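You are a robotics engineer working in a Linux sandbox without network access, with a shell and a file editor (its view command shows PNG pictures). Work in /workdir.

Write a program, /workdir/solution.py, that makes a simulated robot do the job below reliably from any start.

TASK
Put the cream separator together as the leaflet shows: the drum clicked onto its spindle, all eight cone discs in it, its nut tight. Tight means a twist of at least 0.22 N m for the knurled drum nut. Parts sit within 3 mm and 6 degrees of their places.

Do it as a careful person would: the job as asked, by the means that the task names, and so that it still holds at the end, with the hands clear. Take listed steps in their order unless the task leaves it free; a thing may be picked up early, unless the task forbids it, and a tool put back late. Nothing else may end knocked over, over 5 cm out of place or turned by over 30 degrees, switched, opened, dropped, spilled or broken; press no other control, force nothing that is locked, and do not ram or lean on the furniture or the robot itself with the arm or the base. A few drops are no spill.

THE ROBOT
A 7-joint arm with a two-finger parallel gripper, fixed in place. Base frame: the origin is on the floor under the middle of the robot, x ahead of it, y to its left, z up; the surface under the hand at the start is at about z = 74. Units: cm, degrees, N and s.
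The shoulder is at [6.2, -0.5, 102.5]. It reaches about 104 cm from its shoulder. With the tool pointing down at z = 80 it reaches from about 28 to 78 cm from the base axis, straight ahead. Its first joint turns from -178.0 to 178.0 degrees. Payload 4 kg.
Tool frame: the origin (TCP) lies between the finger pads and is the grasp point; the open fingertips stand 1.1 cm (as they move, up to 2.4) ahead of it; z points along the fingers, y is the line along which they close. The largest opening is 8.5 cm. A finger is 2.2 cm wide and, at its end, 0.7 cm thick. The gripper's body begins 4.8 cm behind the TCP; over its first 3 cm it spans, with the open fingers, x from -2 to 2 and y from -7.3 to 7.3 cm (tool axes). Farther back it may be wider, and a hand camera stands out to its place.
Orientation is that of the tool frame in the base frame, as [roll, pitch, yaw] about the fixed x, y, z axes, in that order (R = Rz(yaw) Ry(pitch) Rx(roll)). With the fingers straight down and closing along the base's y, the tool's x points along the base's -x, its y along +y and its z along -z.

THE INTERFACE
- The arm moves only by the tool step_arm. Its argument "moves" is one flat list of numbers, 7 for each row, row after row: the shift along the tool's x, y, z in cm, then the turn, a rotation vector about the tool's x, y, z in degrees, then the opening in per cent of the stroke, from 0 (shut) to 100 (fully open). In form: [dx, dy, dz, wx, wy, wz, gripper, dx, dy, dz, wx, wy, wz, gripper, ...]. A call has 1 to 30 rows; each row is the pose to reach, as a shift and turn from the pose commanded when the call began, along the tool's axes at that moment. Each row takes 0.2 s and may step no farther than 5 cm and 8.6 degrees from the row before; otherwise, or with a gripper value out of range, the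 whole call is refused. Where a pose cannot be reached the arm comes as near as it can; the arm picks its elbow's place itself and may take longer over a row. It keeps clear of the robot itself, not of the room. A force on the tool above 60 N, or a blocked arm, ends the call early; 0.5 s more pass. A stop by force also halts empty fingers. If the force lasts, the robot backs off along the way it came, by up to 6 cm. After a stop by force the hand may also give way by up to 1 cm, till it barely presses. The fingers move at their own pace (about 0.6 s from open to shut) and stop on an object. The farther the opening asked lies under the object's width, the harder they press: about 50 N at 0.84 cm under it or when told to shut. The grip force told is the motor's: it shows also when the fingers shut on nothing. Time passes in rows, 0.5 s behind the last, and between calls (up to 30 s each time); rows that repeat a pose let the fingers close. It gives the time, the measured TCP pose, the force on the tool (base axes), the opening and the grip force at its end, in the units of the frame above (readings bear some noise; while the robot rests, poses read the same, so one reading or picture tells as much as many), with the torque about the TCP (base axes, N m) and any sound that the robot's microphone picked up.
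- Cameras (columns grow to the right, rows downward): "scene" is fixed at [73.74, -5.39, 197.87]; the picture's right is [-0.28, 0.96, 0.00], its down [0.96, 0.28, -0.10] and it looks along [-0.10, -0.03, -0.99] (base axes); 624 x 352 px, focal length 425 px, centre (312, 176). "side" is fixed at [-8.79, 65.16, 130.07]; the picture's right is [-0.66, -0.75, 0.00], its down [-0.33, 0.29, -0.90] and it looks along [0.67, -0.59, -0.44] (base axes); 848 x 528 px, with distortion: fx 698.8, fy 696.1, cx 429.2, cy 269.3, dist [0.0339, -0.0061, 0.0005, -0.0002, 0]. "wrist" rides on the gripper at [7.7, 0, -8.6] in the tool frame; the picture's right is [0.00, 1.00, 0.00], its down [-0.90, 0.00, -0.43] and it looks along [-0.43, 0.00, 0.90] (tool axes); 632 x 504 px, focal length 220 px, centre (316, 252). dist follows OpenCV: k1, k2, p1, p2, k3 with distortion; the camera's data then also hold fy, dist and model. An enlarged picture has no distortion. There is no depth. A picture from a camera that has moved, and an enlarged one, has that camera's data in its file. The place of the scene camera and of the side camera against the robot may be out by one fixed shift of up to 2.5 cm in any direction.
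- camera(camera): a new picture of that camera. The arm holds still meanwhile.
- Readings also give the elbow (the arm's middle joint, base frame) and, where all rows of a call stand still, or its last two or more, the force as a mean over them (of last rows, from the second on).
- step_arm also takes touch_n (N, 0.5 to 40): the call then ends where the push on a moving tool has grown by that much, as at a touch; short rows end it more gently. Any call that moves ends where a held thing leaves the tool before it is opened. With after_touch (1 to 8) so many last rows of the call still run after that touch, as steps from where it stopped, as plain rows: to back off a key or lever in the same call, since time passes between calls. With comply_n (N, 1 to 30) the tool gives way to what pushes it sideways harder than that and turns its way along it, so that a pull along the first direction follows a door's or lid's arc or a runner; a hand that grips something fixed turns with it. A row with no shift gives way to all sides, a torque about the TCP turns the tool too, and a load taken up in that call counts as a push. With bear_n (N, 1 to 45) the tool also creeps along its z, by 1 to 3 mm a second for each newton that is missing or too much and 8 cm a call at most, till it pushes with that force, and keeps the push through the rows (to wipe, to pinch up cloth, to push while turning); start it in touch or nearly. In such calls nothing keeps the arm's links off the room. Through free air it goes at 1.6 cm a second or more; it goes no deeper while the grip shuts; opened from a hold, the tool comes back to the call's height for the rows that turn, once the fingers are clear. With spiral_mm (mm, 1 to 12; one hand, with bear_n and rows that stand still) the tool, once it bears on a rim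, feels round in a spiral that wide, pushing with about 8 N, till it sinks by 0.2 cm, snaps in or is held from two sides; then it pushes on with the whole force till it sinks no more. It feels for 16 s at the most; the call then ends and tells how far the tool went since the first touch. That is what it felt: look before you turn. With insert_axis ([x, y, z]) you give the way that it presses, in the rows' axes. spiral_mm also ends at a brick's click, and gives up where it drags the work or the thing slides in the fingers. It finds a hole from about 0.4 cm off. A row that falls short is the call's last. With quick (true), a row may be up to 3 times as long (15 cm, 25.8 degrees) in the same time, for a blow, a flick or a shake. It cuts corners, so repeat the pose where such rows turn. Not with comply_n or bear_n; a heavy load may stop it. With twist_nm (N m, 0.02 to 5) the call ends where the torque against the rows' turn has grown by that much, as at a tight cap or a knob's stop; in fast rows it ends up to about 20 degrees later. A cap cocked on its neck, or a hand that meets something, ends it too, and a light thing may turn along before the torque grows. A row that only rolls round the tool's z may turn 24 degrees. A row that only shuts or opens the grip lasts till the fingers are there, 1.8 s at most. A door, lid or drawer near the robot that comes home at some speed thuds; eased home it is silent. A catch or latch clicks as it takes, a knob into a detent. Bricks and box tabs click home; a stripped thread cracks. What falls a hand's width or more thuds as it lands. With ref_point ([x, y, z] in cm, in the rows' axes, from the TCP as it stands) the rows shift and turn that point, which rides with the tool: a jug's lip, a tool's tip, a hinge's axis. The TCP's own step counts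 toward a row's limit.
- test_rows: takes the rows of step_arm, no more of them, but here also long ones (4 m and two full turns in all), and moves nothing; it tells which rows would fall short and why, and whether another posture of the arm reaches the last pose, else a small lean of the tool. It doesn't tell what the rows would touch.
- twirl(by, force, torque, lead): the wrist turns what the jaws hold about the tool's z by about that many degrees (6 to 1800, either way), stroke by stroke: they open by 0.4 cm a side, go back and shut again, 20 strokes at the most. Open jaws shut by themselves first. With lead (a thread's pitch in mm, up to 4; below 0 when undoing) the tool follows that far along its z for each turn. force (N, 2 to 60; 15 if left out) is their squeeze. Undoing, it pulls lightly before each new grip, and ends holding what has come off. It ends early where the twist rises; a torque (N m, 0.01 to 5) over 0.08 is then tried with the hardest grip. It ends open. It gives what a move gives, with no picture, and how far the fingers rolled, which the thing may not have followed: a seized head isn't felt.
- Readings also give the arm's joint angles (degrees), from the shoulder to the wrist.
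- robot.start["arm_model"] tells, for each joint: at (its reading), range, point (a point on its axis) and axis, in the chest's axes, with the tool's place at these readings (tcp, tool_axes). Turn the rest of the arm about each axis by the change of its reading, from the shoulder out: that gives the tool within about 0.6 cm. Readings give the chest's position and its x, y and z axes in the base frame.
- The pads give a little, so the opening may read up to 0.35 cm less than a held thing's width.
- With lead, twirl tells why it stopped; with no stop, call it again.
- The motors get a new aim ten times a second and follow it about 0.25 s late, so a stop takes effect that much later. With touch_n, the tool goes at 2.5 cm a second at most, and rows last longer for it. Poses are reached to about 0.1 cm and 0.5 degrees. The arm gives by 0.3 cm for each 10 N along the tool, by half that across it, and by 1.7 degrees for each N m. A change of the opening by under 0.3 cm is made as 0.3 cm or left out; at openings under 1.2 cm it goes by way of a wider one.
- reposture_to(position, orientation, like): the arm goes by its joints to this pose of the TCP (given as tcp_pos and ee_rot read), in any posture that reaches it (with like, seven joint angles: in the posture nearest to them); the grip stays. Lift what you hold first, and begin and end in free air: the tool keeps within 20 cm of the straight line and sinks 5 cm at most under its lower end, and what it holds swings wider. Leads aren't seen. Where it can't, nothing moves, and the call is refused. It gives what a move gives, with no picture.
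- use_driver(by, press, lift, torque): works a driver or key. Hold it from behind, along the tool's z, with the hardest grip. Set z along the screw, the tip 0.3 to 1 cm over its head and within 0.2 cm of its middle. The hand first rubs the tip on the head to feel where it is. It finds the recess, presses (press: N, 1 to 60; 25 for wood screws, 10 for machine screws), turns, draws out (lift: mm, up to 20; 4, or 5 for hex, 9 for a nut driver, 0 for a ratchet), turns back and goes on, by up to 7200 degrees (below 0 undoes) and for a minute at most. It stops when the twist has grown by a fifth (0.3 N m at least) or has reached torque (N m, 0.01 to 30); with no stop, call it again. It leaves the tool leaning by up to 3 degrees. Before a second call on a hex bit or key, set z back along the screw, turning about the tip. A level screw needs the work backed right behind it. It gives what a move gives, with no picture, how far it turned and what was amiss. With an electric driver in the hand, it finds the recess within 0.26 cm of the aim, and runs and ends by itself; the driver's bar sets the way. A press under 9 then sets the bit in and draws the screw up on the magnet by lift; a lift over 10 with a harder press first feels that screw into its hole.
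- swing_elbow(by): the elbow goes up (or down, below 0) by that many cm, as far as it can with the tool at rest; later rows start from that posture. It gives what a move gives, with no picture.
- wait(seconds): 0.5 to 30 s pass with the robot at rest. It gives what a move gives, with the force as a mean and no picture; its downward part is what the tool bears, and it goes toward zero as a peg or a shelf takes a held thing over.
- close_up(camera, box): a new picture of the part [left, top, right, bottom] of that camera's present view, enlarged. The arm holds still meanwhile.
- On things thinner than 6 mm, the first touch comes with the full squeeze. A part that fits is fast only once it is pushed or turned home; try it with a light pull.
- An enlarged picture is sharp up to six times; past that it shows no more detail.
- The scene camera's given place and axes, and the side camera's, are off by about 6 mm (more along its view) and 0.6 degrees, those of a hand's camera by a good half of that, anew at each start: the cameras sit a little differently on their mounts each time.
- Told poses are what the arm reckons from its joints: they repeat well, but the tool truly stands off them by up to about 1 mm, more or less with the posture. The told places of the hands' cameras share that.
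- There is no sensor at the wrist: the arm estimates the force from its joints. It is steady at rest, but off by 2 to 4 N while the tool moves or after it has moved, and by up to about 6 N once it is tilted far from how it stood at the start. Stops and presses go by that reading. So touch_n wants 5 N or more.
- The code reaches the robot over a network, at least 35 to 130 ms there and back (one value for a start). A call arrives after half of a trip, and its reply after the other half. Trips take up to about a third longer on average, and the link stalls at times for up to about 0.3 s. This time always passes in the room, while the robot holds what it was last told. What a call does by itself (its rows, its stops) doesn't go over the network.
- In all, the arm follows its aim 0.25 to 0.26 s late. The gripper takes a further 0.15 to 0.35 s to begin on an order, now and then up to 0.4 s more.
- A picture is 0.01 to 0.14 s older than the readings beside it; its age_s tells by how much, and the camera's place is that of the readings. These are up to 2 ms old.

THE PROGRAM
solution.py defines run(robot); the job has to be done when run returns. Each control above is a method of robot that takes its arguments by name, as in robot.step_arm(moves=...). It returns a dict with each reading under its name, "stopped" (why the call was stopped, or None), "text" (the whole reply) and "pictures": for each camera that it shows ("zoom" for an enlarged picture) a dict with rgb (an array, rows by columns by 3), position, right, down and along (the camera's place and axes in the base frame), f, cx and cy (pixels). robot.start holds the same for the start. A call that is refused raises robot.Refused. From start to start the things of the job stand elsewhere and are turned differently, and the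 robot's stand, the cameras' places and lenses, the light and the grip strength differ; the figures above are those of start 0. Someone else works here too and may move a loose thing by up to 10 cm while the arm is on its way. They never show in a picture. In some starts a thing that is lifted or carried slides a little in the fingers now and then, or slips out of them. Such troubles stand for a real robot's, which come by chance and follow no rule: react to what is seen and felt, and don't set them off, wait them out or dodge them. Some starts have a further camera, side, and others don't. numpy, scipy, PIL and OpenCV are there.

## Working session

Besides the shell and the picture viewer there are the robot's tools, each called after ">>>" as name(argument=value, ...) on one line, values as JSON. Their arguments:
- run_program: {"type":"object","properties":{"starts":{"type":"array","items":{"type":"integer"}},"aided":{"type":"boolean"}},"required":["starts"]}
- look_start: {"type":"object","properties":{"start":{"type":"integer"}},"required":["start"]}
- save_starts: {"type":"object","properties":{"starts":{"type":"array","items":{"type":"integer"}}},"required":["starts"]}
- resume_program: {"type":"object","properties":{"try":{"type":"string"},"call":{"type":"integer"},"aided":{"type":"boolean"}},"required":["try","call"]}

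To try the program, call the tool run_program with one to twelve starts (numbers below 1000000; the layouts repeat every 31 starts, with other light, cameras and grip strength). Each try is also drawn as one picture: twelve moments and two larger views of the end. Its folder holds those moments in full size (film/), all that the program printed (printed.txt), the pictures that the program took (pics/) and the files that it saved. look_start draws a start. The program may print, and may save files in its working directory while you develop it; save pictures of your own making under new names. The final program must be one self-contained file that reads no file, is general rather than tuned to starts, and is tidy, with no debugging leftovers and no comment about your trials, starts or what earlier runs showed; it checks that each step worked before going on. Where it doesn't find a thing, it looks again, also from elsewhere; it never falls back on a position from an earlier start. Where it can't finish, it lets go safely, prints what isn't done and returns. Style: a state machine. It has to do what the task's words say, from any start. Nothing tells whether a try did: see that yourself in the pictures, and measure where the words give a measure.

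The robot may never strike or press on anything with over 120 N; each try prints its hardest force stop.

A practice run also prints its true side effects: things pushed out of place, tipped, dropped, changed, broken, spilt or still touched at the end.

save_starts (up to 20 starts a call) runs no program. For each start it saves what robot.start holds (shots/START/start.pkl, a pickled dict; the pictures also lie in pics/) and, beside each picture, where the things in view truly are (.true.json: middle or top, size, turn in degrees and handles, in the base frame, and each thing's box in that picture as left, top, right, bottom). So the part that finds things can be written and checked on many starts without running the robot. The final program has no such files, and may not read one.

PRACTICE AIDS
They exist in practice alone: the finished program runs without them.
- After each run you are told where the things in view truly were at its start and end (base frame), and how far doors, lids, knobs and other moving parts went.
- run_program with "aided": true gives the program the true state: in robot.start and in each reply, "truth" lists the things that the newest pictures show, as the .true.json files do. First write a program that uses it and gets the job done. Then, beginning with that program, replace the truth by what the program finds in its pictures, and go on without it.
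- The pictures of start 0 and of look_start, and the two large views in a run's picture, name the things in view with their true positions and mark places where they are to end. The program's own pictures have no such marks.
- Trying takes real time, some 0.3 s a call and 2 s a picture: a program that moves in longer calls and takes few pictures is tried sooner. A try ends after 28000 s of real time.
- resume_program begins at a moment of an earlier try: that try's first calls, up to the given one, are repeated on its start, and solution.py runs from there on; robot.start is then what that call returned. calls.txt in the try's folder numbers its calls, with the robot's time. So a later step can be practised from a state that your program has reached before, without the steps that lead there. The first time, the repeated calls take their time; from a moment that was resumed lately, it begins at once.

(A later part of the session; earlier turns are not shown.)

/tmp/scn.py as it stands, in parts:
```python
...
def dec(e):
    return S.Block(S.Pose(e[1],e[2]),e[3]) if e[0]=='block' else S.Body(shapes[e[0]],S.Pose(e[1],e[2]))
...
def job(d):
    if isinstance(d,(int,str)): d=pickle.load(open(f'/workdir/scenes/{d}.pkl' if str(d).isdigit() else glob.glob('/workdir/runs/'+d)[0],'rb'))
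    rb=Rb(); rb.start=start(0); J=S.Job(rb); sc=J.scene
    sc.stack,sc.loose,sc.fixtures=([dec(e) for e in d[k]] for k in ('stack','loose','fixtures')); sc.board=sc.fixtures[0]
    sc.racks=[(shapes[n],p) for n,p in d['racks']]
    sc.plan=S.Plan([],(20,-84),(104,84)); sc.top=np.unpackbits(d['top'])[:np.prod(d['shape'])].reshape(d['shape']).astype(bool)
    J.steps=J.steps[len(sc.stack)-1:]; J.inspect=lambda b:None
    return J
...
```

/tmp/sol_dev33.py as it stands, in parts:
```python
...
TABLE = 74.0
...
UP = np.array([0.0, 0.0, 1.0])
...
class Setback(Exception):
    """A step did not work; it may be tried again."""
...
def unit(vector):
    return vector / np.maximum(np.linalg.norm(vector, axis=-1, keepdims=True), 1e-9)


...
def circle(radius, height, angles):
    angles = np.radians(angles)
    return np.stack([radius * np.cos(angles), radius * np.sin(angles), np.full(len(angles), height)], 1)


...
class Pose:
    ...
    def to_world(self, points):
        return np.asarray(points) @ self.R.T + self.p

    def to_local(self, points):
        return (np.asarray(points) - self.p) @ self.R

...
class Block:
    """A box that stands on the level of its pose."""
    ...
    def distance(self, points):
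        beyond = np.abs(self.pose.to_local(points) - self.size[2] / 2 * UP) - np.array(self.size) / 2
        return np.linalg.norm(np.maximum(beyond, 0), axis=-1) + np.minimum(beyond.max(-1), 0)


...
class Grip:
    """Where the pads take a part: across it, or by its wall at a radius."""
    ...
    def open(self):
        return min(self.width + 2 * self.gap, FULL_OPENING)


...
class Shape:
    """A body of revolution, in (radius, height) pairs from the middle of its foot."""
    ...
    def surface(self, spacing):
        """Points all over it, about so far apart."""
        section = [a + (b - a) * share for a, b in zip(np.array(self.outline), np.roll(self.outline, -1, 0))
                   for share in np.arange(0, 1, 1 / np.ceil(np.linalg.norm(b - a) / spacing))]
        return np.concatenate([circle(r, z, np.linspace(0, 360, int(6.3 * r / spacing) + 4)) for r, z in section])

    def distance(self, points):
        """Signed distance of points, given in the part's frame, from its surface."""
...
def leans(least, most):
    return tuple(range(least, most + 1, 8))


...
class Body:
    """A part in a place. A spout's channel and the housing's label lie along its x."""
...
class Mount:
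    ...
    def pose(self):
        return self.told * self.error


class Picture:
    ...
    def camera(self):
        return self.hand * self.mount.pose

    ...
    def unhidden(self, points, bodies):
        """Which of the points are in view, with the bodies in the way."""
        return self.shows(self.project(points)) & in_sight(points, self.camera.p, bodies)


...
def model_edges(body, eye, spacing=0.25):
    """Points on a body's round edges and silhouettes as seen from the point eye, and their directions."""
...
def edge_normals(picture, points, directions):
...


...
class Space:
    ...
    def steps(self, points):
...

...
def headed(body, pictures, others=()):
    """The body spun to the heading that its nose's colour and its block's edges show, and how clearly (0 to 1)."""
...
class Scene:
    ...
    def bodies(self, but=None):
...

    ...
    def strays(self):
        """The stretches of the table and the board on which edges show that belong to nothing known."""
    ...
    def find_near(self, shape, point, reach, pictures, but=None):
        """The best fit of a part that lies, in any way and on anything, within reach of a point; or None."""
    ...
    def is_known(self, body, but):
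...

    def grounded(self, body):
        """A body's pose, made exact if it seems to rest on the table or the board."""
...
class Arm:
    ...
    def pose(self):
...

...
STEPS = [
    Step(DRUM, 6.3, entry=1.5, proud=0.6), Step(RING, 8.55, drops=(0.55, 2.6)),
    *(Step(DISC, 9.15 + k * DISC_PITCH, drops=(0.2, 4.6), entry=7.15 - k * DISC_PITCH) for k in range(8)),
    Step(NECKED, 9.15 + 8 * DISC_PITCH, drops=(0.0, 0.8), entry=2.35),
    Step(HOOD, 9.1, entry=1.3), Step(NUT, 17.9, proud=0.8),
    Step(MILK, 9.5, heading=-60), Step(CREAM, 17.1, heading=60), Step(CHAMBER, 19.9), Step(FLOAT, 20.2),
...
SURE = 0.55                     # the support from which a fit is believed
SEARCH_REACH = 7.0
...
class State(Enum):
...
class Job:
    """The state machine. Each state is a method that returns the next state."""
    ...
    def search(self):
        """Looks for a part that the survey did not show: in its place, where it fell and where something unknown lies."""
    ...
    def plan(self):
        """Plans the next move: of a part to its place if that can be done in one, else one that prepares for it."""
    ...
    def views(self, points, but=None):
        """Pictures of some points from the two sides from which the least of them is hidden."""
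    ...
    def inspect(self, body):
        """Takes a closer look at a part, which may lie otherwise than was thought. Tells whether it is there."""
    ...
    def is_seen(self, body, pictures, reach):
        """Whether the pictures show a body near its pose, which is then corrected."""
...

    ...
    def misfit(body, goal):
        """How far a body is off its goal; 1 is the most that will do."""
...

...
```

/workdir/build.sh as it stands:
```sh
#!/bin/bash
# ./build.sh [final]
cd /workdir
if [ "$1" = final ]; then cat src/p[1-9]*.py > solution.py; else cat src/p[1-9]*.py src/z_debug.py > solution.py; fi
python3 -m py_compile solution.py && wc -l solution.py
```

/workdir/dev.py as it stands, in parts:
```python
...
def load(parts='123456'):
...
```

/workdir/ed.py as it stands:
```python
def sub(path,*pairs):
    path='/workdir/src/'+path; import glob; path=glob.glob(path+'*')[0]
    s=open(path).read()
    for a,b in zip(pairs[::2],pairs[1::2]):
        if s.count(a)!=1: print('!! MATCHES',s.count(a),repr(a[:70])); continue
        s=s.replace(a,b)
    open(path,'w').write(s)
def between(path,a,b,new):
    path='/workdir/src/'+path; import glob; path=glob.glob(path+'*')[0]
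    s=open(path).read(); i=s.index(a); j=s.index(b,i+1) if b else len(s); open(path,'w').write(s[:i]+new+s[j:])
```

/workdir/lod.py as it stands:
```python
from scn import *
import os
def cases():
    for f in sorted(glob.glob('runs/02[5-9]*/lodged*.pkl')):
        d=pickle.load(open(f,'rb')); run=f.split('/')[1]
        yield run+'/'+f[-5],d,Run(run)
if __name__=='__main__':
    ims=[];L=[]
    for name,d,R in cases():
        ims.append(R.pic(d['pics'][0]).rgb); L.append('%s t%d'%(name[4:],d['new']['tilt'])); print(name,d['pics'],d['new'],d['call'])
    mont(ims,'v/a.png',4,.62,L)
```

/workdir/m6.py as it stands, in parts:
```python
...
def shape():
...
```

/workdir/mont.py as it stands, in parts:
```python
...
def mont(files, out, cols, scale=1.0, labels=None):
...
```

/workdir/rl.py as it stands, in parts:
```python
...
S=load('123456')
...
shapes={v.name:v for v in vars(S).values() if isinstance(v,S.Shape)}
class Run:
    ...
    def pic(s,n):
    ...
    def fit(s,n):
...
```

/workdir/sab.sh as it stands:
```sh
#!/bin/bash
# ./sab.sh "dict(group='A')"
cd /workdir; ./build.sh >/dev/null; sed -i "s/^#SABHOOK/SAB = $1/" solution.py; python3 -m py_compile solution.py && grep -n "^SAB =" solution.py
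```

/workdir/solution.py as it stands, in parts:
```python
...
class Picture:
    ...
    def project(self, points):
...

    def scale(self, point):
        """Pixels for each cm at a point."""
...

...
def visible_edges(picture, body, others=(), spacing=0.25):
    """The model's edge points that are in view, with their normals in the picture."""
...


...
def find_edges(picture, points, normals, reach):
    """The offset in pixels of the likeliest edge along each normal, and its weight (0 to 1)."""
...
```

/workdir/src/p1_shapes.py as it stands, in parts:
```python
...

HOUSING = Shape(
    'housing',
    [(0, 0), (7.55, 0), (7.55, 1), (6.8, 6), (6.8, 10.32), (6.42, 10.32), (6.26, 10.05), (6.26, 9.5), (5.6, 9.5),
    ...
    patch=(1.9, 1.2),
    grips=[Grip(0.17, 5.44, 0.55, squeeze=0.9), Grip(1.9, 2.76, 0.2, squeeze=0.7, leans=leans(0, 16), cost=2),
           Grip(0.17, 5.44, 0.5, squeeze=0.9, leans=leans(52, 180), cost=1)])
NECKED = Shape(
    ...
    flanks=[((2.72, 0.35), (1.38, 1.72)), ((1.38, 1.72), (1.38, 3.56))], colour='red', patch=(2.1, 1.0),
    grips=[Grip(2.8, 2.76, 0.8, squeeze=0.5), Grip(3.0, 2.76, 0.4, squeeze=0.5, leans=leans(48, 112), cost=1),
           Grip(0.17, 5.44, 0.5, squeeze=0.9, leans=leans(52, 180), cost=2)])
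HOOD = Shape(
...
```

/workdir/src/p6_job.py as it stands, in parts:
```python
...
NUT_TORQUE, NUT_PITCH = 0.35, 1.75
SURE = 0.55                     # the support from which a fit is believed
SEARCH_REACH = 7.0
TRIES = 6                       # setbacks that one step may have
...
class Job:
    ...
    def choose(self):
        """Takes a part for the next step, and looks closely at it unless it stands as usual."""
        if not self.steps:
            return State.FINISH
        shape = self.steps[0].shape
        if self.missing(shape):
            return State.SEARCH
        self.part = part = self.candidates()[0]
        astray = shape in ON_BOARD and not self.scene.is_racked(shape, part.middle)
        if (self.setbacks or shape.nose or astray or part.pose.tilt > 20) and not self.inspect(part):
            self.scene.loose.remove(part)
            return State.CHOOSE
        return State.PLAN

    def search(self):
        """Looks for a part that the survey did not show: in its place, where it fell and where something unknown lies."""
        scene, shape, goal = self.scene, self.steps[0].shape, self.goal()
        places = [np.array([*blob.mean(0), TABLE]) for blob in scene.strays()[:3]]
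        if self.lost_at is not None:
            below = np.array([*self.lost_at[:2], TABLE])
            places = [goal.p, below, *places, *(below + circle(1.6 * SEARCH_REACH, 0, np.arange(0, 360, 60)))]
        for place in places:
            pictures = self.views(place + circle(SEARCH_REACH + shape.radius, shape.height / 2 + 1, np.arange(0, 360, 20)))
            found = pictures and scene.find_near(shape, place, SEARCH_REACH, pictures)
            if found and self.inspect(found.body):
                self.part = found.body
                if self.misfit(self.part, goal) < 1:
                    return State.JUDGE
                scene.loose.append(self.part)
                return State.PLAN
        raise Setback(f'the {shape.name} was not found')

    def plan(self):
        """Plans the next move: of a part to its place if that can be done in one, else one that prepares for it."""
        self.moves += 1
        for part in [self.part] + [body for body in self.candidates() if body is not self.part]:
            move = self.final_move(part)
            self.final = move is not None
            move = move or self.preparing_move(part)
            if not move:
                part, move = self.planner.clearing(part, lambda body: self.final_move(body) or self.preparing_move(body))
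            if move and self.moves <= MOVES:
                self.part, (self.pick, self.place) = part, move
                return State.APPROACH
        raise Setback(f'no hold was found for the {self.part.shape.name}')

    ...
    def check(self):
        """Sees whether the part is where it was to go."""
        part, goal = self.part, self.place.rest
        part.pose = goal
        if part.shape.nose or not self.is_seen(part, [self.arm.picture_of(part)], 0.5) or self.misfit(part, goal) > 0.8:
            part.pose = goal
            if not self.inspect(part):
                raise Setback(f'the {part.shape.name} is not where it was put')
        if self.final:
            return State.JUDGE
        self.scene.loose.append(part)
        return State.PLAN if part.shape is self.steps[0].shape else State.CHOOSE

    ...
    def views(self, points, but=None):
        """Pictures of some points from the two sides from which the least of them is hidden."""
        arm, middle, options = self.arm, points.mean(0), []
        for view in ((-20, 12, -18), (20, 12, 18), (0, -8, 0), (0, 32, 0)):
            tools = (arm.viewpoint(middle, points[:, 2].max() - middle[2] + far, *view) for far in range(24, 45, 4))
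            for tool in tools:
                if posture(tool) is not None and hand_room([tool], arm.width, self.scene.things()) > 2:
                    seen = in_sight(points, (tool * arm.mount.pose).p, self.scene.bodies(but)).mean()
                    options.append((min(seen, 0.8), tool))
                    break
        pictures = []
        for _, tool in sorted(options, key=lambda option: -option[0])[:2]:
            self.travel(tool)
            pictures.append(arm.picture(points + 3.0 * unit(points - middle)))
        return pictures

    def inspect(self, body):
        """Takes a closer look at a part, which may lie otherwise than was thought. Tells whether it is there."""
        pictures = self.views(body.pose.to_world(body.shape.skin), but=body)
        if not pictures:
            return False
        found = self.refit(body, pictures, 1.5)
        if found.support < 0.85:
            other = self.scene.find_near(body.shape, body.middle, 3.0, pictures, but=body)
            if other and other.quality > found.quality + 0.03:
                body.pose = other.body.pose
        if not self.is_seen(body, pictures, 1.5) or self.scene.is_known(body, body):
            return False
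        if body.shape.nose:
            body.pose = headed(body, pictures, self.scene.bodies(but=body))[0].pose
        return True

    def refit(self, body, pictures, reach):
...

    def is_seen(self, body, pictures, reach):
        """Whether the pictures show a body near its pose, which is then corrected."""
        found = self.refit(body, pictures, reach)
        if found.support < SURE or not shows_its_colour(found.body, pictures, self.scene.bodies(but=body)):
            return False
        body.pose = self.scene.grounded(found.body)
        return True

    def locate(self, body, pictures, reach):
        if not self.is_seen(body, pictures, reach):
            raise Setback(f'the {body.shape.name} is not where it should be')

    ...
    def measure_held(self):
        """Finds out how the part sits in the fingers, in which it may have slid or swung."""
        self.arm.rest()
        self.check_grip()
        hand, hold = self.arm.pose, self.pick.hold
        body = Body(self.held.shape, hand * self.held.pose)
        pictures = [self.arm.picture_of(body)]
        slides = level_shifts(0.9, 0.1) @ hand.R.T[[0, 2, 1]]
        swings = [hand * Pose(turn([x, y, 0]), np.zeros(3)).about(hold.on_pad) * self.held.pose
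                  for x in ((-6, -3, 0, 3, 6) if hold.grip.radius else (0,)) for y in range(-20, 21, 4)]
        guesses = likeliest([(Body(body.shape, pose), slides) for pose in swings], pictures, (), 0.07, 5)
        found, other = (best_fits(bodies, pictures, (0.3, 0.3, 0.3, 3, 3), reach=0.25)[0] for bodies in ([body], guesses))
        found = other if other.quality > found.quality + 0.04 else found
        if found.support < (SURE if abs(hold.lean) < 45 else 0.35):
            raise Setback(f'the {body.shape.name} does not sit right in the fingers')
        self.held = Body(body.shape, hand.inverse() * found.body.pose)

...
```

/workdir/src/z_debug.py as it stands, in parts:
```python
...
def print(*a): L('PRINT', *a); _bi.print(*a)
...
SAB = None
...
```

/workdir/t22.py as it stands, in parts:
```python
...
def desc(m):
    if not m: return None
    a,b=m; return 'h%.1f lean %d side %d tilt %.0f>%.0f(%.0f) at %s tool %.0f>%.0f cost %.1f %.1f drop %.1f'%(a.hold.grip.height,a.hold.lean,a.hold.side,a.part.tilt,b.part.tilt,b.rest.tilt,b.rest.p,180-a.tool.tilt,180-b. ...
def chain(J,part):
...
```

```bash
cd /workdir; cat > t36.py <<'E'
from lod import *
from t22 import chain
import sys
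F=pickle.load(open('lodged_fits3.pkl','rb'))
def setup(name,d):
    J=job(d); sc=J.scene; b=dec(F[name]); sc.loose.append(b)
    J.steps=[S.replace(s) for s in S.STEPS[len(sc.stack)-1:]]
    if b.shape is S.NECKED: J.steps=[S.replace(S.STEPS[10],height=J.steps[0].height,drops=(.2,4.6))]
    return J,b
if __name__=='__main__':
  for name,d,R in cases():
    if name not in F or (sys.argv[1:] and not any(a in name for a in sys.argv[1:])): continue
    J,b=setup(name,d); pts=b.pose.to_world(b.shape.surface(.3))
    print(name,'tilt %.0f'%b.pose.tilt,'rim z %.1f'%(b.pose.p[2]-J.scene.stack[0].pose.p[2]),'pen %.2f'%min(o.distance(pts).min() for o in J.scene.stack)); chain(J,b)
E
python3 t36.py
```

```text
025_start0/1 tilt 178 rim z 11.2 pen -0.12
   prep h0.2 lean 172 side 240 tilt 178>180(180) at [ 60.  -22.   76.2] tool 6>8 cost 2.0 1.4 drop 0.0 3s
   prep h0.2 lean -116 side 315 tilt 180>60(0) at [ 56. -28.  74.] tool 64>56 cost 14.9 22.8 drop 0.8 2s
   final h1.9 lean 16 side 150 tilt 0>0(0) at [58.46 -2.91 83.79] tool 16>16 cost 2.7 3.9 drop 0.2 1s
025_start0/2 tilt 123 rim z 11.5 pen -0.08
   prep h0.2 lean 84 side 180 tilt 123>35(0) at [ 60. -22.  74.] tool 39>49 cost 4.9 8.8 drop 0.0 4s
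   final h1.9 lean 16 side 150 tilt 0>0(0) at [58.46 -2.91 83.79] tool 16>16 cost 2.7 3.9 drop 0.2 1s
025_start1/1 tilt 103 rim z 8.4 pen -0.40
   prep None 1s
025_start1/2 tilt 23 rim z 10.1 pen -0.04
   final h1.9 lean 16 side 180 tilt 23>0(0) at [58.26 -2.79 85.63] tool 7>16 cost 2.6 3.0 drop 0.2 1s
025_start4/1 tilt 41 rim z 10.2 pen -0.20
   prep None 1s
025_start4/2 tilt 163 rim z 12.0 pen -0.04
   prep h0.2 lean 116 side 15 tilt 163>60(0) at [ 52. -16.  74.] tool 80>56 cost 15.0 16.0 drop 0.0 2s
   final h1.9 lean 0 side 165 tilt 0>0(0) at [48.42  2.25 85.63] tool 0>0 cost 2.3 2.6 drop 0.2 1s
025_start5/1 tilt 125 rim z 11.4 pen -0.12
   prep h0.2 lean 100 side 180 tilt 125>35(0) at [ 54. -18.  74.] tool 25>65 cost 3.6 12.1 drop 0.0 2s
   final h1.9 lean 0 side 345 tilt 0>0(0) at [58.37  2.1  85.61] tool 0>0 cost 2.3 2.6 drop 0.2 1s
025_start5/2 tilt 156 rim z 12.4 pen -0.11
   prep h0.2 lean 116 side 315 tilt 156>50(0) at [ 54. -18.  74.] tool 82>66 cost 16.0 16.3 drop 0.0 2s
   final h2.8 lean 0 side 345 tilt 0>0(0) at [58.37  2.1  85.61] tool 0>0 cost 0.3 0.6 drop 0.2 1s
025_start6/1 tilt 69 rim z 10.3 pen -0.08
   prep None 1s
025_start6/2 tilt 169 rim z 11.8 pen -0.14
   prep h0.2 lean 116 side 330 tilt 169>50(0) at [ 54. -12.  74.] tool 73>66 cost 10.6 15.4 drop 0.0 2s
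   final h1.9 lean 0 side 345 tilt 0>0(0) at [53.53  7.26 85.59] tool 0>0 cost 2.3 2.6 drop 0.2 1s
```

```bash
cd /workdir; cat > e4.py <<'E'
from ed import *
sub('p1','''HOUSING = Shape(
''','''def rim_grips(cost):
    """Grips across a disc's rim for a tool that leans far; the shallow ones reach it where it has lodged."""
    return [Grip(0.17, 5.44, 0.5, squeeze=0.9, leans=leans(52, 180), cost=cost),
            Grip(0.17, 5.44, 0.1, squeeze=0.9, leans=leans(20, 180), cost=cost + 4),
            Grip(0.17, 5.4, -0.25, squeeze=0.9, leans=leans(20, 124), cost=cost + 6),
            Grip(0.17, 5.06, -1.0, squeeze=0.9, leans=leans(76, 108), cost=cost + 9)]


HOUSING = Shape(
''','''leans=leans(0, 16), cost=2),
           Grip(0.17, 5.44, 0.5, squeeze=0.9, leans=leans(52, 180), cost=1)])''','''leans=leans(0, 16), cost=2),
           Grip(1.95, 2.76, 0.2, squeeze=0.7, corner=0.7, leans=leans(24, 48), cost=5), *rim_grips(cost=1)])''',
'''cost=1),
           Grip(0.17, 5.44, 0.5, squeeze=0.9, leans=leans(52, 180), cost=2)])''','''cost=1),
           *rim_grips(cost=2)])''','leans=leans(48, 112), cost=1)','leans=leans(48, 112), cost=1)')
sub('p6','''        """Pictures of some points from the two sides from which the least of them is hidden."""
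        arm, middle, options = self.arm, points.mean(0), []
        for view in ((-20, 12, -18), (20, 12, 18), (0, -8, 0), (0, 32, 0)):''','''        """Pictures of some points from the three places from which the least of them is hidden."""
        arm, middle, options = self.arm, points.mean(0), []
        for view in ((-20, 12, -18), (0, 12, 0), (20, 12, 18), (0, -8, 0), (0, 32, 0)):''',
'''-option[0])[:2]:''','''-option[0])[:3]:''',
'''        """Takes a closer look at a part, which may lie otherwise than was thought. Tells whether it is there."""
        pictures = self.views(body.pose.to_world(body.shape.skin), but=body)
        if not pictures:
            return False
''','''        """Takes a closer look at a part, which may lie otherwise than was thought. Returns the support for it, or 0."""
        pictures = self.views(body.pose.to_world(body.shape.skin), but=body)
        if not pictures:
            return 0.0
''','''        if not self.is_seen(body, pictures, 1.5) or self.scene.is_known(body, body):
            return False
        if body.shape.nose:
            body.pose = headed(body, pictures, self.scene.bodies(but=body))[0].pose
        return True
''','''        support = self.sighting(body, pictures, 1.5)
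        if support and body.shape.nose:
            body.pose = headed(body, pictures, self.scene.bodies(but=body))[0].pose
        return support * (not self.scene.is_known(body, body))
''','''    def is_seen(self, body, pictures, reach):
        """Whether the pictures show a body near its pose, which is then corrected."""''','''    def sighting(self, body, pictures, reach):
        """The support with which the pictures show a body near its pose, which is then corrected; or 0."""''',
'''self.scene.bodies(but=body)):
            return False
        body.pose = self.scene.grounded(found.body)
        return True
''','''self.scene.bodies(but=body)):
            return 0.0
        body.pose = self.scene.grounded(found.body)
        return found.support
''','if not self.is_seen(body, pictures, reach):','if not self.sighting(body, pictures, reach):',
'not self.is_seen(part, [self.arm','not self.sighting(part, [self.arm',
'''part.pose.tilt > 20) and not self.inspect(part):''','''part.pose.tilt > 20) and self.inspect(part) < CERTAIN:''',
'''SURE = 0.55                     # the support from which a fit is believed
''','''LIKELY, CERTAIN = 0.55, 0.7     # supports of a fit
''','found.support < SURE or','found.support < LIKELY or','(SURE if','(LIKELY if')
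between('p6','    def search(self)','    def plan(self)','''    def search(self):
        """Looks for a part that the survey did not show: where something unknown lies, in its place and where it fell."""
        scene, shape, goal = self.scene, self.steps[0].shape, self.goal()
        places = [np.array([*blob.mean(0), TABLE]) for blob in scene.strays()[:3]] + [goal.p]
        if self.lost_at is not None:
            below = np.array([*self.lost_at[:2], TABLE])
            places = [goal.p, below, *places[:-1], *(below + circle(1.6 * SEARCH_REACH, 0, np.arange(0, 360, 60)))]
        best = 0.0
        for place in places:
            pictures = self.views(place + circle(SEARCH_REACH + shape.radius, shape.height / 2 + 1, np.arange(0, 360, 20)))
            found = pictures and scene.find_near(shape, place, SEARCH_REACH, pictures)
            support = self.inspect(found.body) if found else 0.0
            if support > best:
                best, self.part = support, found.body
            if best >= CERTAIN:
                break
        if not best:
            raise Setback(f'the {shape.name} was not found')
        if self.misfit(self.part, goal) < 1:
            return State.JUDGE
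        scene.loose.append(self.part)
        return State.PLAN

''')
E
python3 e4.py; python3 t36.py start1/1 start4/1 start6/1; for r in 0 1 4 5 6; do tail -2 runs/025_start$r/calls.txt | cut -c1-100; done
grep -h -A1 -E "^CHOOSE" runs/02[1-4]*/log.txt | grep -E "^  fit" | awk '{for(i=1;i<=NF;i++) if($i=="sup") s=$(i+1); if (s<0.76) print $2,$3,s,$NF}' | sort | uniq | head -50 | tr '\n' ';'
```

```text
025_start1/1 tilt 103 rim z 8.4 pen -0.40
   prep None 2s
025_start4/1 tilt 41 rim z 10.2 pen -0.20
   final h1.9 lean 40 side 180 tilt 41>0(0) at [48.42  2.25 85.63] tool 1>40 cost 5.9 8.9 drop 0.2 2s
025_start6/1 tilt 69 rim z 10.3 pen -0.08
   prep h0.2 lean -60 side 0 tilt 69>20(0) at [ 54. -12.  74.] tool 9>40 cost 13.0 16.3 drop 0.0 4s
   final h1.9 lean 0 side 345 tilt 0>0(0) at [53.53  7.26 85.59] tool 0>0 cost 2.3 2.6 drop 0.2 1s
224 434.4 s close_up
225 437.4 s step_arm
259 491.5 s close_up
260 494.4 s step_arm
260 495.7 s close_up
261 498.6 s step_arm
305 558.9 s close_up
306 561.9 s step_arm
267 534.4 s close_up
268 537.5 s step_arm
```

```bash
cd /workdir; python3 - <<'E'
import glob,re
for f in sorted(glob.glob('runs/02[1-4]*/log.txt')):
    L=[l for l in open(f) if not l.startswith('  c')]; out=[]
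    for i,l in enumerate(L):
        if l.startswith('CHOOSE'):
            j=i+1; last=None
            while j<len(L) and L[j].startswith('  '):
                if L[j].startswith('  fit'): last=L[j]
                j+=1
            if last:
                m=re.search(r'fit (?:near \d+s )?(.*?) i\[(\d+).* sup ([\d.]+) q([\d.]+).*tilt ([\d.]+)',last)
                if float(m[3])<.8: out.append('%s i%s %s/%s t%s;'%m.groups())
    if out: print(f[5:-8],*out)
E
cat >> src/z_debug.py <<'E'

if SAB and SAB.get('resume'):
    _shapes = {v.name: v for v in list(globals().values()) if isinstance(v, Shape)}
    def init3(self, robot):
        import glob
        _init(self, robot); d = _pk.load(open(SAB['resume'], 'rb')); run = _os.path.dirname(SAB['resume']); sc = self.scene
        p = _pk.load(open(sorted(glob.glob(run + '/i*.pkl'))[-1], 'rb')); m = self.arm.mount
        m.error, m.told, m.gains = Pose(*p['err']), Pose(*p['told']), p['gains']
        dec = lambda e: Block(Pose(e[1], e[2]), e[3]) if e[0] == 'block' else Body(_shapes[e[0]], Pose(e[1], e[2]))
        sc.stack, sc.loose, sc.fixtures = ([dec(e) for e in d[k]] for k in ('stack', 'loose', 'fixtures')); sc.board = sc.fixtures[0]
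        sc.racks = [(_shapes[n], q) for n, q in d['racks']]
        k = len(sc.stack) - 1; self.steps = list(STEPS[k:SAB.get('upto', 12)]); self.rest_steps = STEPS[SAB.get('upto', 12):]
        self.lost_at = sc.stack[0].pose.p + 20 * UP; self.setbacks = 1; self.arm.opening = self.arm.width
    Job.__init__ = init3
    Job.carry = _carry; Job.finish = _fin
E
./sab.sh "dict(group='A', resume='/workdir/runs/025_start6/lodged2.pkl')"
```

```text
021_start0 drum base i10 0.71/0.36 t106.8;
021_start1 drum base i10 0.59/0.32 t106.0;
021_start4 drum base i10 0.68/0.33 t107.0; drum base i27 0.68/0.35 t106.5; drum base i47 0.79/0.40 t106.6; drum nut i218 0.46/0.35 t76.2; drum nut i228 0.47/0.36 t76.1; drum nut i236 0.46/0.35 t75.9; drum nut i245 0.49/0.37 t75.8;
022_start11 milk spout i22 0.52/0.32 t0.2; milk spout i38 0.53/0.35 t0.3; milk spout i60 0.54/0.38 t0.2; milk spout i76 0.48/0.31 t0.3; milk spout i91 0.54/0.36 t0.3; float chamber i136 0.12/0.07 t59.8;
023_start27 drum base i11 0.76/0.41 t107.0;
023_start28 drum base i11 0.78/0.42 t105.9; drum base i21 0.71/0.41 t106.4;
023_start29 drum base i11 0.77/0.44 t106.9;
023_start30 drum base i11 0.73/0.42 t106.6;
023_start41 drum base i11 0.72/0.40 t106.9;
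023_start44 drum base i11 0.70/0.39 t106.9;
024_start34 drum base i40 0.75/0.38 t106.3; drum base i48 0.74/0.38 t106.1; cone disc i235 0.56/0.34 t105.1;
024_start35 drum base i28 0.76/0.45 t106.7; drum base i39 0.75/0.39 t106.7; drum nut i234 0.56/0.38 t68.5; drum nut i256 0.64/0.42 t68.3;
024_start36 drum base i11 0.76/0.43 t106.6; drum base i39 0.71/0.40 t106.5;
024_start37 drum base i11 0.75/0.46 t106.8; drum base i28 0.71/0.38 t106.9;
2181:SAB = Nonesed: couldn't open file orkdir/runs/025_start6/lodged2.pkl')/: No such file or directory
```

>>> resume_program(try="025_start6", call=268)

```text
start 6: the program ran to its end; ended at 899 s after 171 calls; force stops 0; side effects: none; picture: runs/026_start6/film.png
truly, at the start (base frame, cm): rubber ring middle [57.2, 39.8, 76.0], turned -92.0 degrees; cone disc middle [40.5, 50.8, 77.1], turned -92.0 degrees; cone disc middle [40.3, 42.3, 77.1], turned -92.0 degrees; cone disc middle [40.0, 33.8, 77.1], turned -92.0 degrees; cone disc middle [39.8, 25.3, 77.1], turned -92.0 degrees; cone disc middle [49.0, 50.5, 77.1], turned -92.0 degrees; cone disc middle [48.8, 42.0, 77.1], turned -92.0 degrees; cone disc middle [48.5, 33.5, 77.1], turned -92.0 degrees; cone disc middle [48.3, 25.0, 77.1], turned -92.0 degrees; necked disc middle [57.5, 50.3, 77.8], turned -92.0 degrees; drum hood middle [37.9, -12.0, 78.4], turned -151.0 degrees; milk spout middle [68.7, -0.7, 78.2], turned 156.0 degrees; cream spout middle [60.6, -28.9, 75.8], turned 87.0 degrees; float chamber middle [40.1, -29.1, 75.9], turned -67.0 degrees; float middle [69.0, 17.7, 75.1], turned 36.0 degrees; milk tank middle [51.2, -48.7, 78.2], turned 6.0 degrees
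truly, at the end (base frame, cm): rubber ring middle [53.3, 7.1, 82.8], turned -74.0 degrees; cone disc middle [40.5, 50.8, 77.1], turned -92.0 degrees; cone disc middle [57.5, 8.4, 84.8], turned -136.0 degrees; cone disc middle [53.5, 7.2, 86.0], turned -125.0 degrees; cone disc middle [53.4, 7.2, 84.8], turned -125.0 degrees; cone disc middle [49.7, 4.3, 84.8], turned -111.0 degrees; cone disc middle [38.3, 1.2, 75.1], turned -114.0 degrees; cone disc middle [53.4, 7.2, 85.4], turned -125.0 degrees; cone disc middle [53.4, 7.2, 84.2], turned -106.0 degrees; necked disc middle [57.5, 50.3, 77.8], turned -92.0 degrees; drum hood middle [37.9, -12.0, 78.4], turned -151.0 degrees; milk spout middle [68.7, -0.7, 78.2], turned 156.0 degrees; cream spout middle [60.6, -28.9, 75.8], turned 87.0 degrees; float chamber middle [40.1, -29.1, 75.9], turned -67.0 degrees; float middle [69.0, 17.7, 75.1], turned 36.0 degrees; milk tank middle [51.2, -48.7, 78.2], turned 6.0 degrees
survey: the views of the housing do not agree
survey: the views of the housing do not agree
survey: the views of the housing do not agree
survey: the views of the housing do not agree
survey: the views of the housing do not agree
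survey: the views of the housing do not agree
survey: the views of the housing do not agree
not done: drum base, rubber ring, cone disc, necked disc, drum hood, drum nut, milk spout, cream spout, float chamber, float, milk tank, plug
```

```bash
cd /workdir; cat > sab.sh <<'E'
#!/bin/bash
# ./sab.sh "dict(group='A')"
cd /workdir; ./build.sh >/dev/null; sed -i "s|^#SABHOOK|SAB = $1|" solution.py; python3 -m py_compile solution.py && grep -n "^SAB =" solution.py
E
python3 - <<'E'
from ed import *
sub('p6','''part.pose.tilt > 20) and self.inspect(part) < CERTAIN:''','''part.pose.tilt > 20) and not self.inspect(part):''')
E
cat > t37.py <<'E'
from rl import *
ims=[];L=[]
for run,ns in (('021_start1',[10,11]),('021_start4',[10,11]),('023_start44',[11,12])):
    R=Run(run)
    for n in ns:
        p=R.pic(n); b,oth,s=R.fit(n); img=p.rgb.copy()
        pts,nr=S.visible_edges(p,b,oth); off,w=S.find_edges(p,pts,nr,2.0); ok=(np.abs(off)/max(p.scale(b.middle),15)<.06)&(w>.25)
        for u,k in zip(p.project(pts),ok): cv2.circle(img,tuple(int(round(x)) for x in u),1,(0,255,0) if k else (255,0,0),-1)
        ims.append(img); L.append('%s %d %.2f'%(run,n,ok.mean()))
mont(ims,'v/a.png',3,.85,L)
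E
python3 t37.py
```

```text
(no output)
```

View /workdir/v/a.png

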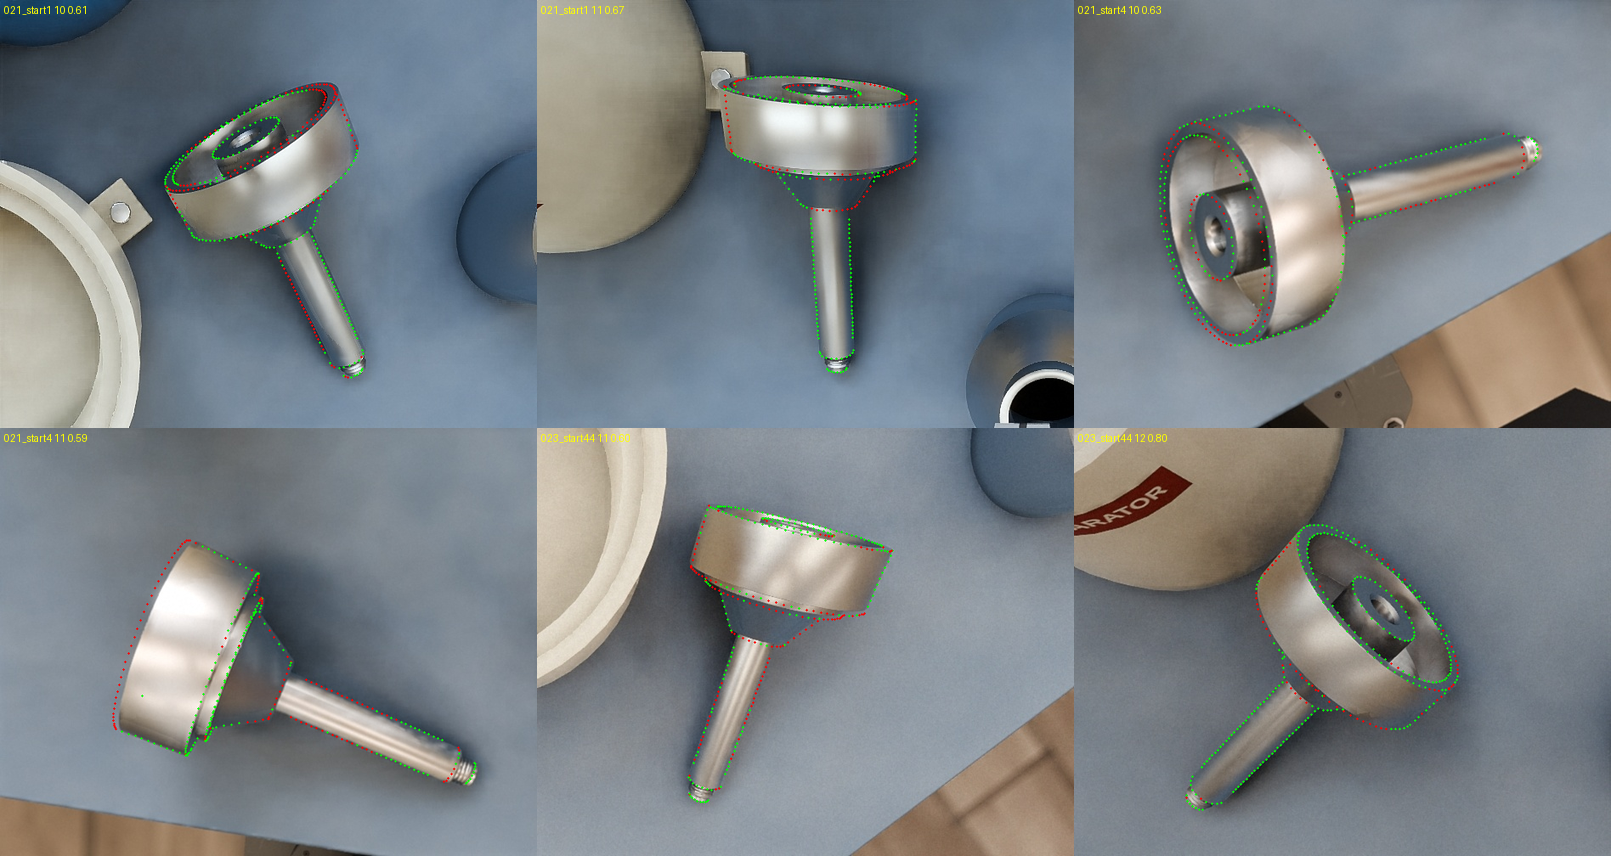

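```bash
cd /workdir; cat > t38.py <<'E'
from rl import *
import os
sets=[]
for d in sorted(glob.glob('runs/02[1345]_*')):
    try: R=Run(os.path.basename(d))
    except Exception: continue
    F=[f for f in R.fits if f[0]=='drum base' and len(f[1])==2 and f[4]>.55]
    groups=[]
    for f in F:
        for g in groups:
            if np.linalg.norm(g[0][3]-f[3])<.5 and abs(g[0][1][0]-f[1][0])<6: g.append(f); break
        else: groups.append([f])
    for g in groups[:2]:
        ns=sorted({n for f in g for n in f[1]}); f=g[-1]
        sets.append([S.Pose(f[2],f[3]),[R.pic(n) for n in ns],[S.Body(shapes[o[0]],S.Pose(o[1],o[2])) for o in f[5] if o[0] in shapes]])
print(len(sets),[(round(s[0].tilt),len(s[1])) for s in sets])
D=S.DRUM; C=np.array(D.marks+D.rims,float); FL=np.array(D.flanks,float)
def shape(C,FL): 
    sh=S.replace(D,marks=[tuple(c) for c in C[:4]],rims=[tuple(c) for c in C[4:]],flanks=[tuple(map(tuple,f)) for f in FL]); return sh
for it in range(5):
    sh=shape(C,FL); rows=[[] for _ in C]; frows=[[] for _ in FL]; sup=[];zs=[]
    for s in sets:
        f=S.fit(S.Body(sh,s[0]),s[1],(.5,.5,.5,3,3),s[2],.25); s[0]=f.body.pose; sup.append((f.support,s[0].tilt>60)); zs.append(s[0].p[2]-74)
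        for p in s[1]:
            eye=p.camera.p; sc=p.scale(f.body.middle)
            def add(out,pts,dirs):
                seen=p.unhidden(pts,[f.body,*s[2]])
                if seen.sum()<2: return
                pts,dirs=pts[seen],dirs[seen]; nr=S.edge_normals(p,pts,dirs); off,w=S.find_edges(p,pts,nr,max(2,(.25 if it<3 else .12)*sc))
                loc=s[0].to_local(pts); rad=S.unit(loc*[1,1,0])@s[0].R.T
                J=[((p.project(pts+.01*v)-p.project(pts))*nr).sum(1)/.01/sc for v in (rad,s[0].axis)]
                out.append(np.c_[J[0],J[1],off/sc,w,loc[:,2]])
            for k,(r,z) in enumerate(C):
                a=np.arange(0,360,6); add(rows[k],s[0].to_world(S.circle(r,z,a)),S.circle(1,0,a+90)@s[0].R.T)
            for k,fl in enumerate(FL):
                one=S.Shape.__new__(S.Shape); one.marks=[(1,0)]; one.rims=[]; one.flanks=[tuple(map(tuple,fl))]
                pts,dirs=S.model_edges(S.Body(one,s[0]),eye); n0=len(S.model_edges(S.Body(one,s[0]),s[0].to_world([0,0,99]))[0])
                if len(pts)>25: add(frows[k],pts[25:],dirs[25:])
    sup=np.array(sup); ly=sup[:,1]>0; print('support lying %.2f upright %.2f  z lying %.2f upright %.2f'%(sup[ly,0].mean(),sup[~ly,0].mean(),np.median(np.array(zs)[ly]),np.median(np.array(zs)[~ly])))
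    def solve(A,b,w):
        x=np.zeros(A.shape[1])
        for _ in range(8):
            t=w/(1+((b-A@x)/.05)**2)**2; x=np.linalg.solve(A.T@(t[:,None]*A)+3*np.eye(A.shape[1]),A.T@(t*b))
        return x,np.mean((np.abs(b-A@x)<.06)&(w>.25))
    out=[]
    for k in range(len(C)):
        M=np.concatenate(rows[k]); x,g=solve(M[:,:2],M[:,2],M[:,3]); C[k]+=x; out.append('%.2f,%.2f(%.2f)'%(*C[k],g))
    for k in range(len(FL)):
        M=np.concatenate(frows[k]); u=(M[:,4]-FL[k,0,1])/(FL[k,1,1]-FL[k,0,1]); x,g=solve(np.c_[M[:,0]*(1-u),M[:,0]*u],M[:,2],M[:,3]); FL[k,:,0]+=x; out.append('F%.2f-%.2f(%.2f)'%(*FL[k,:,0],g))
    print(*out,flush=True)
E
timeout 550 python3 t38.py
```

```text
38 [(106, 4), (0, 2), (107, 4), (0, 2), (107, 4), (0, 2), (107, 4), (0, 2), (107, 4), (0, 2), (107, 4), (107, 4), (106, 4), (107, 4), (107, 4), (0, 2), (107, 4), (0, 2), (107, 4), (0, 2), (107, 4), (0, 2), (107, 4), (0, 2), (106, 4), (0, 2), (107, 4), (0, 2), (106, 4), (107, 4), (107, 4), (0, 2), (107, 4), (0, 2), (106, 4), (0, 2), (107, 4), (0, 2)]
support lying 0.79 upright 0.97  z lying 4.26 upright 0.16
3.55,2.37(0.78) 2.81,2.76(0.75) 2.29,2.76(0.88) 1.17,4.47(0.82) 3.53,0.07(0.65) 3.17,0.07(0.86) 1.37,0.07(0.88) 0.77,11.70(0.85) 0.49,12.60(0.80) F3.53-3.55(0.79) F2.30-1.18(0.78) F0.79-0.78(0.78)
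support lying 0.82 upright 0.97  z lying 4.25 upright 0.14
3.56,2.33(0.84) 2.82,2.72(0.82) 2.30,2.75(0.93) 1.17,4.45(0.89) 3.54,0.08(0.68) 3.18,0.08(0.90) 1.37,0.08(0.90) 0.77,11.70(0.86) 0.49,12.60(0.78) F3.54-3.56(0.82) F2.29-1.18(0.80) F0.80-0.78(0.79)
support lying 0.86 upright 0.97  z lying 4.23 upright 0.12
3.56,2.30(0.93) 2.82,2.69(0.87) 2.30,2.73(0.93) 1.17,4.45(0.92) 3.55,0.09(0.70) 3.19,0.08(0.92) 1.38,0.09(0.93) 0.77,11.70(0.86) 0.49,12.60(0.78) F3.54-3.57(0.83) F2.28-1.17(0.83) F0.80-0.79(0.79)
support lying 0.88 upright 0.97  z lying 4.21 upright 0.12
3.57,2.29(0.95) 2.82,2.69(0.92) 2.30,2.71(0.95) 1.18,4.45(0.94) 3.57,0.09(0.82) 3.19,0.09(0.96) 1.38,0.09(0.96) 0.77,11.70(0.90) 0.49,12.60(0.85) F3.55-3.57(0.87) F2.28-1.17(0.87) F0.80-0.79(0.84)
support lying 0.89 upright 0.97  z lying 4.20 upright 0.10
3.57,2.29(0.96) 2.83,2.69(0.92) 2.31,2.70(0.95) 1.18,4.45(0.94) 3.58,0.09(0.83) 3.20,0.09(0.96) 1.38,0.09(0.95) 0.77,11.70(0.89) 0.49,12.60(0.86) F3.55-3.58(0.89) F2.27-1.17(0.88) F0.80-0.79(0.84)
```

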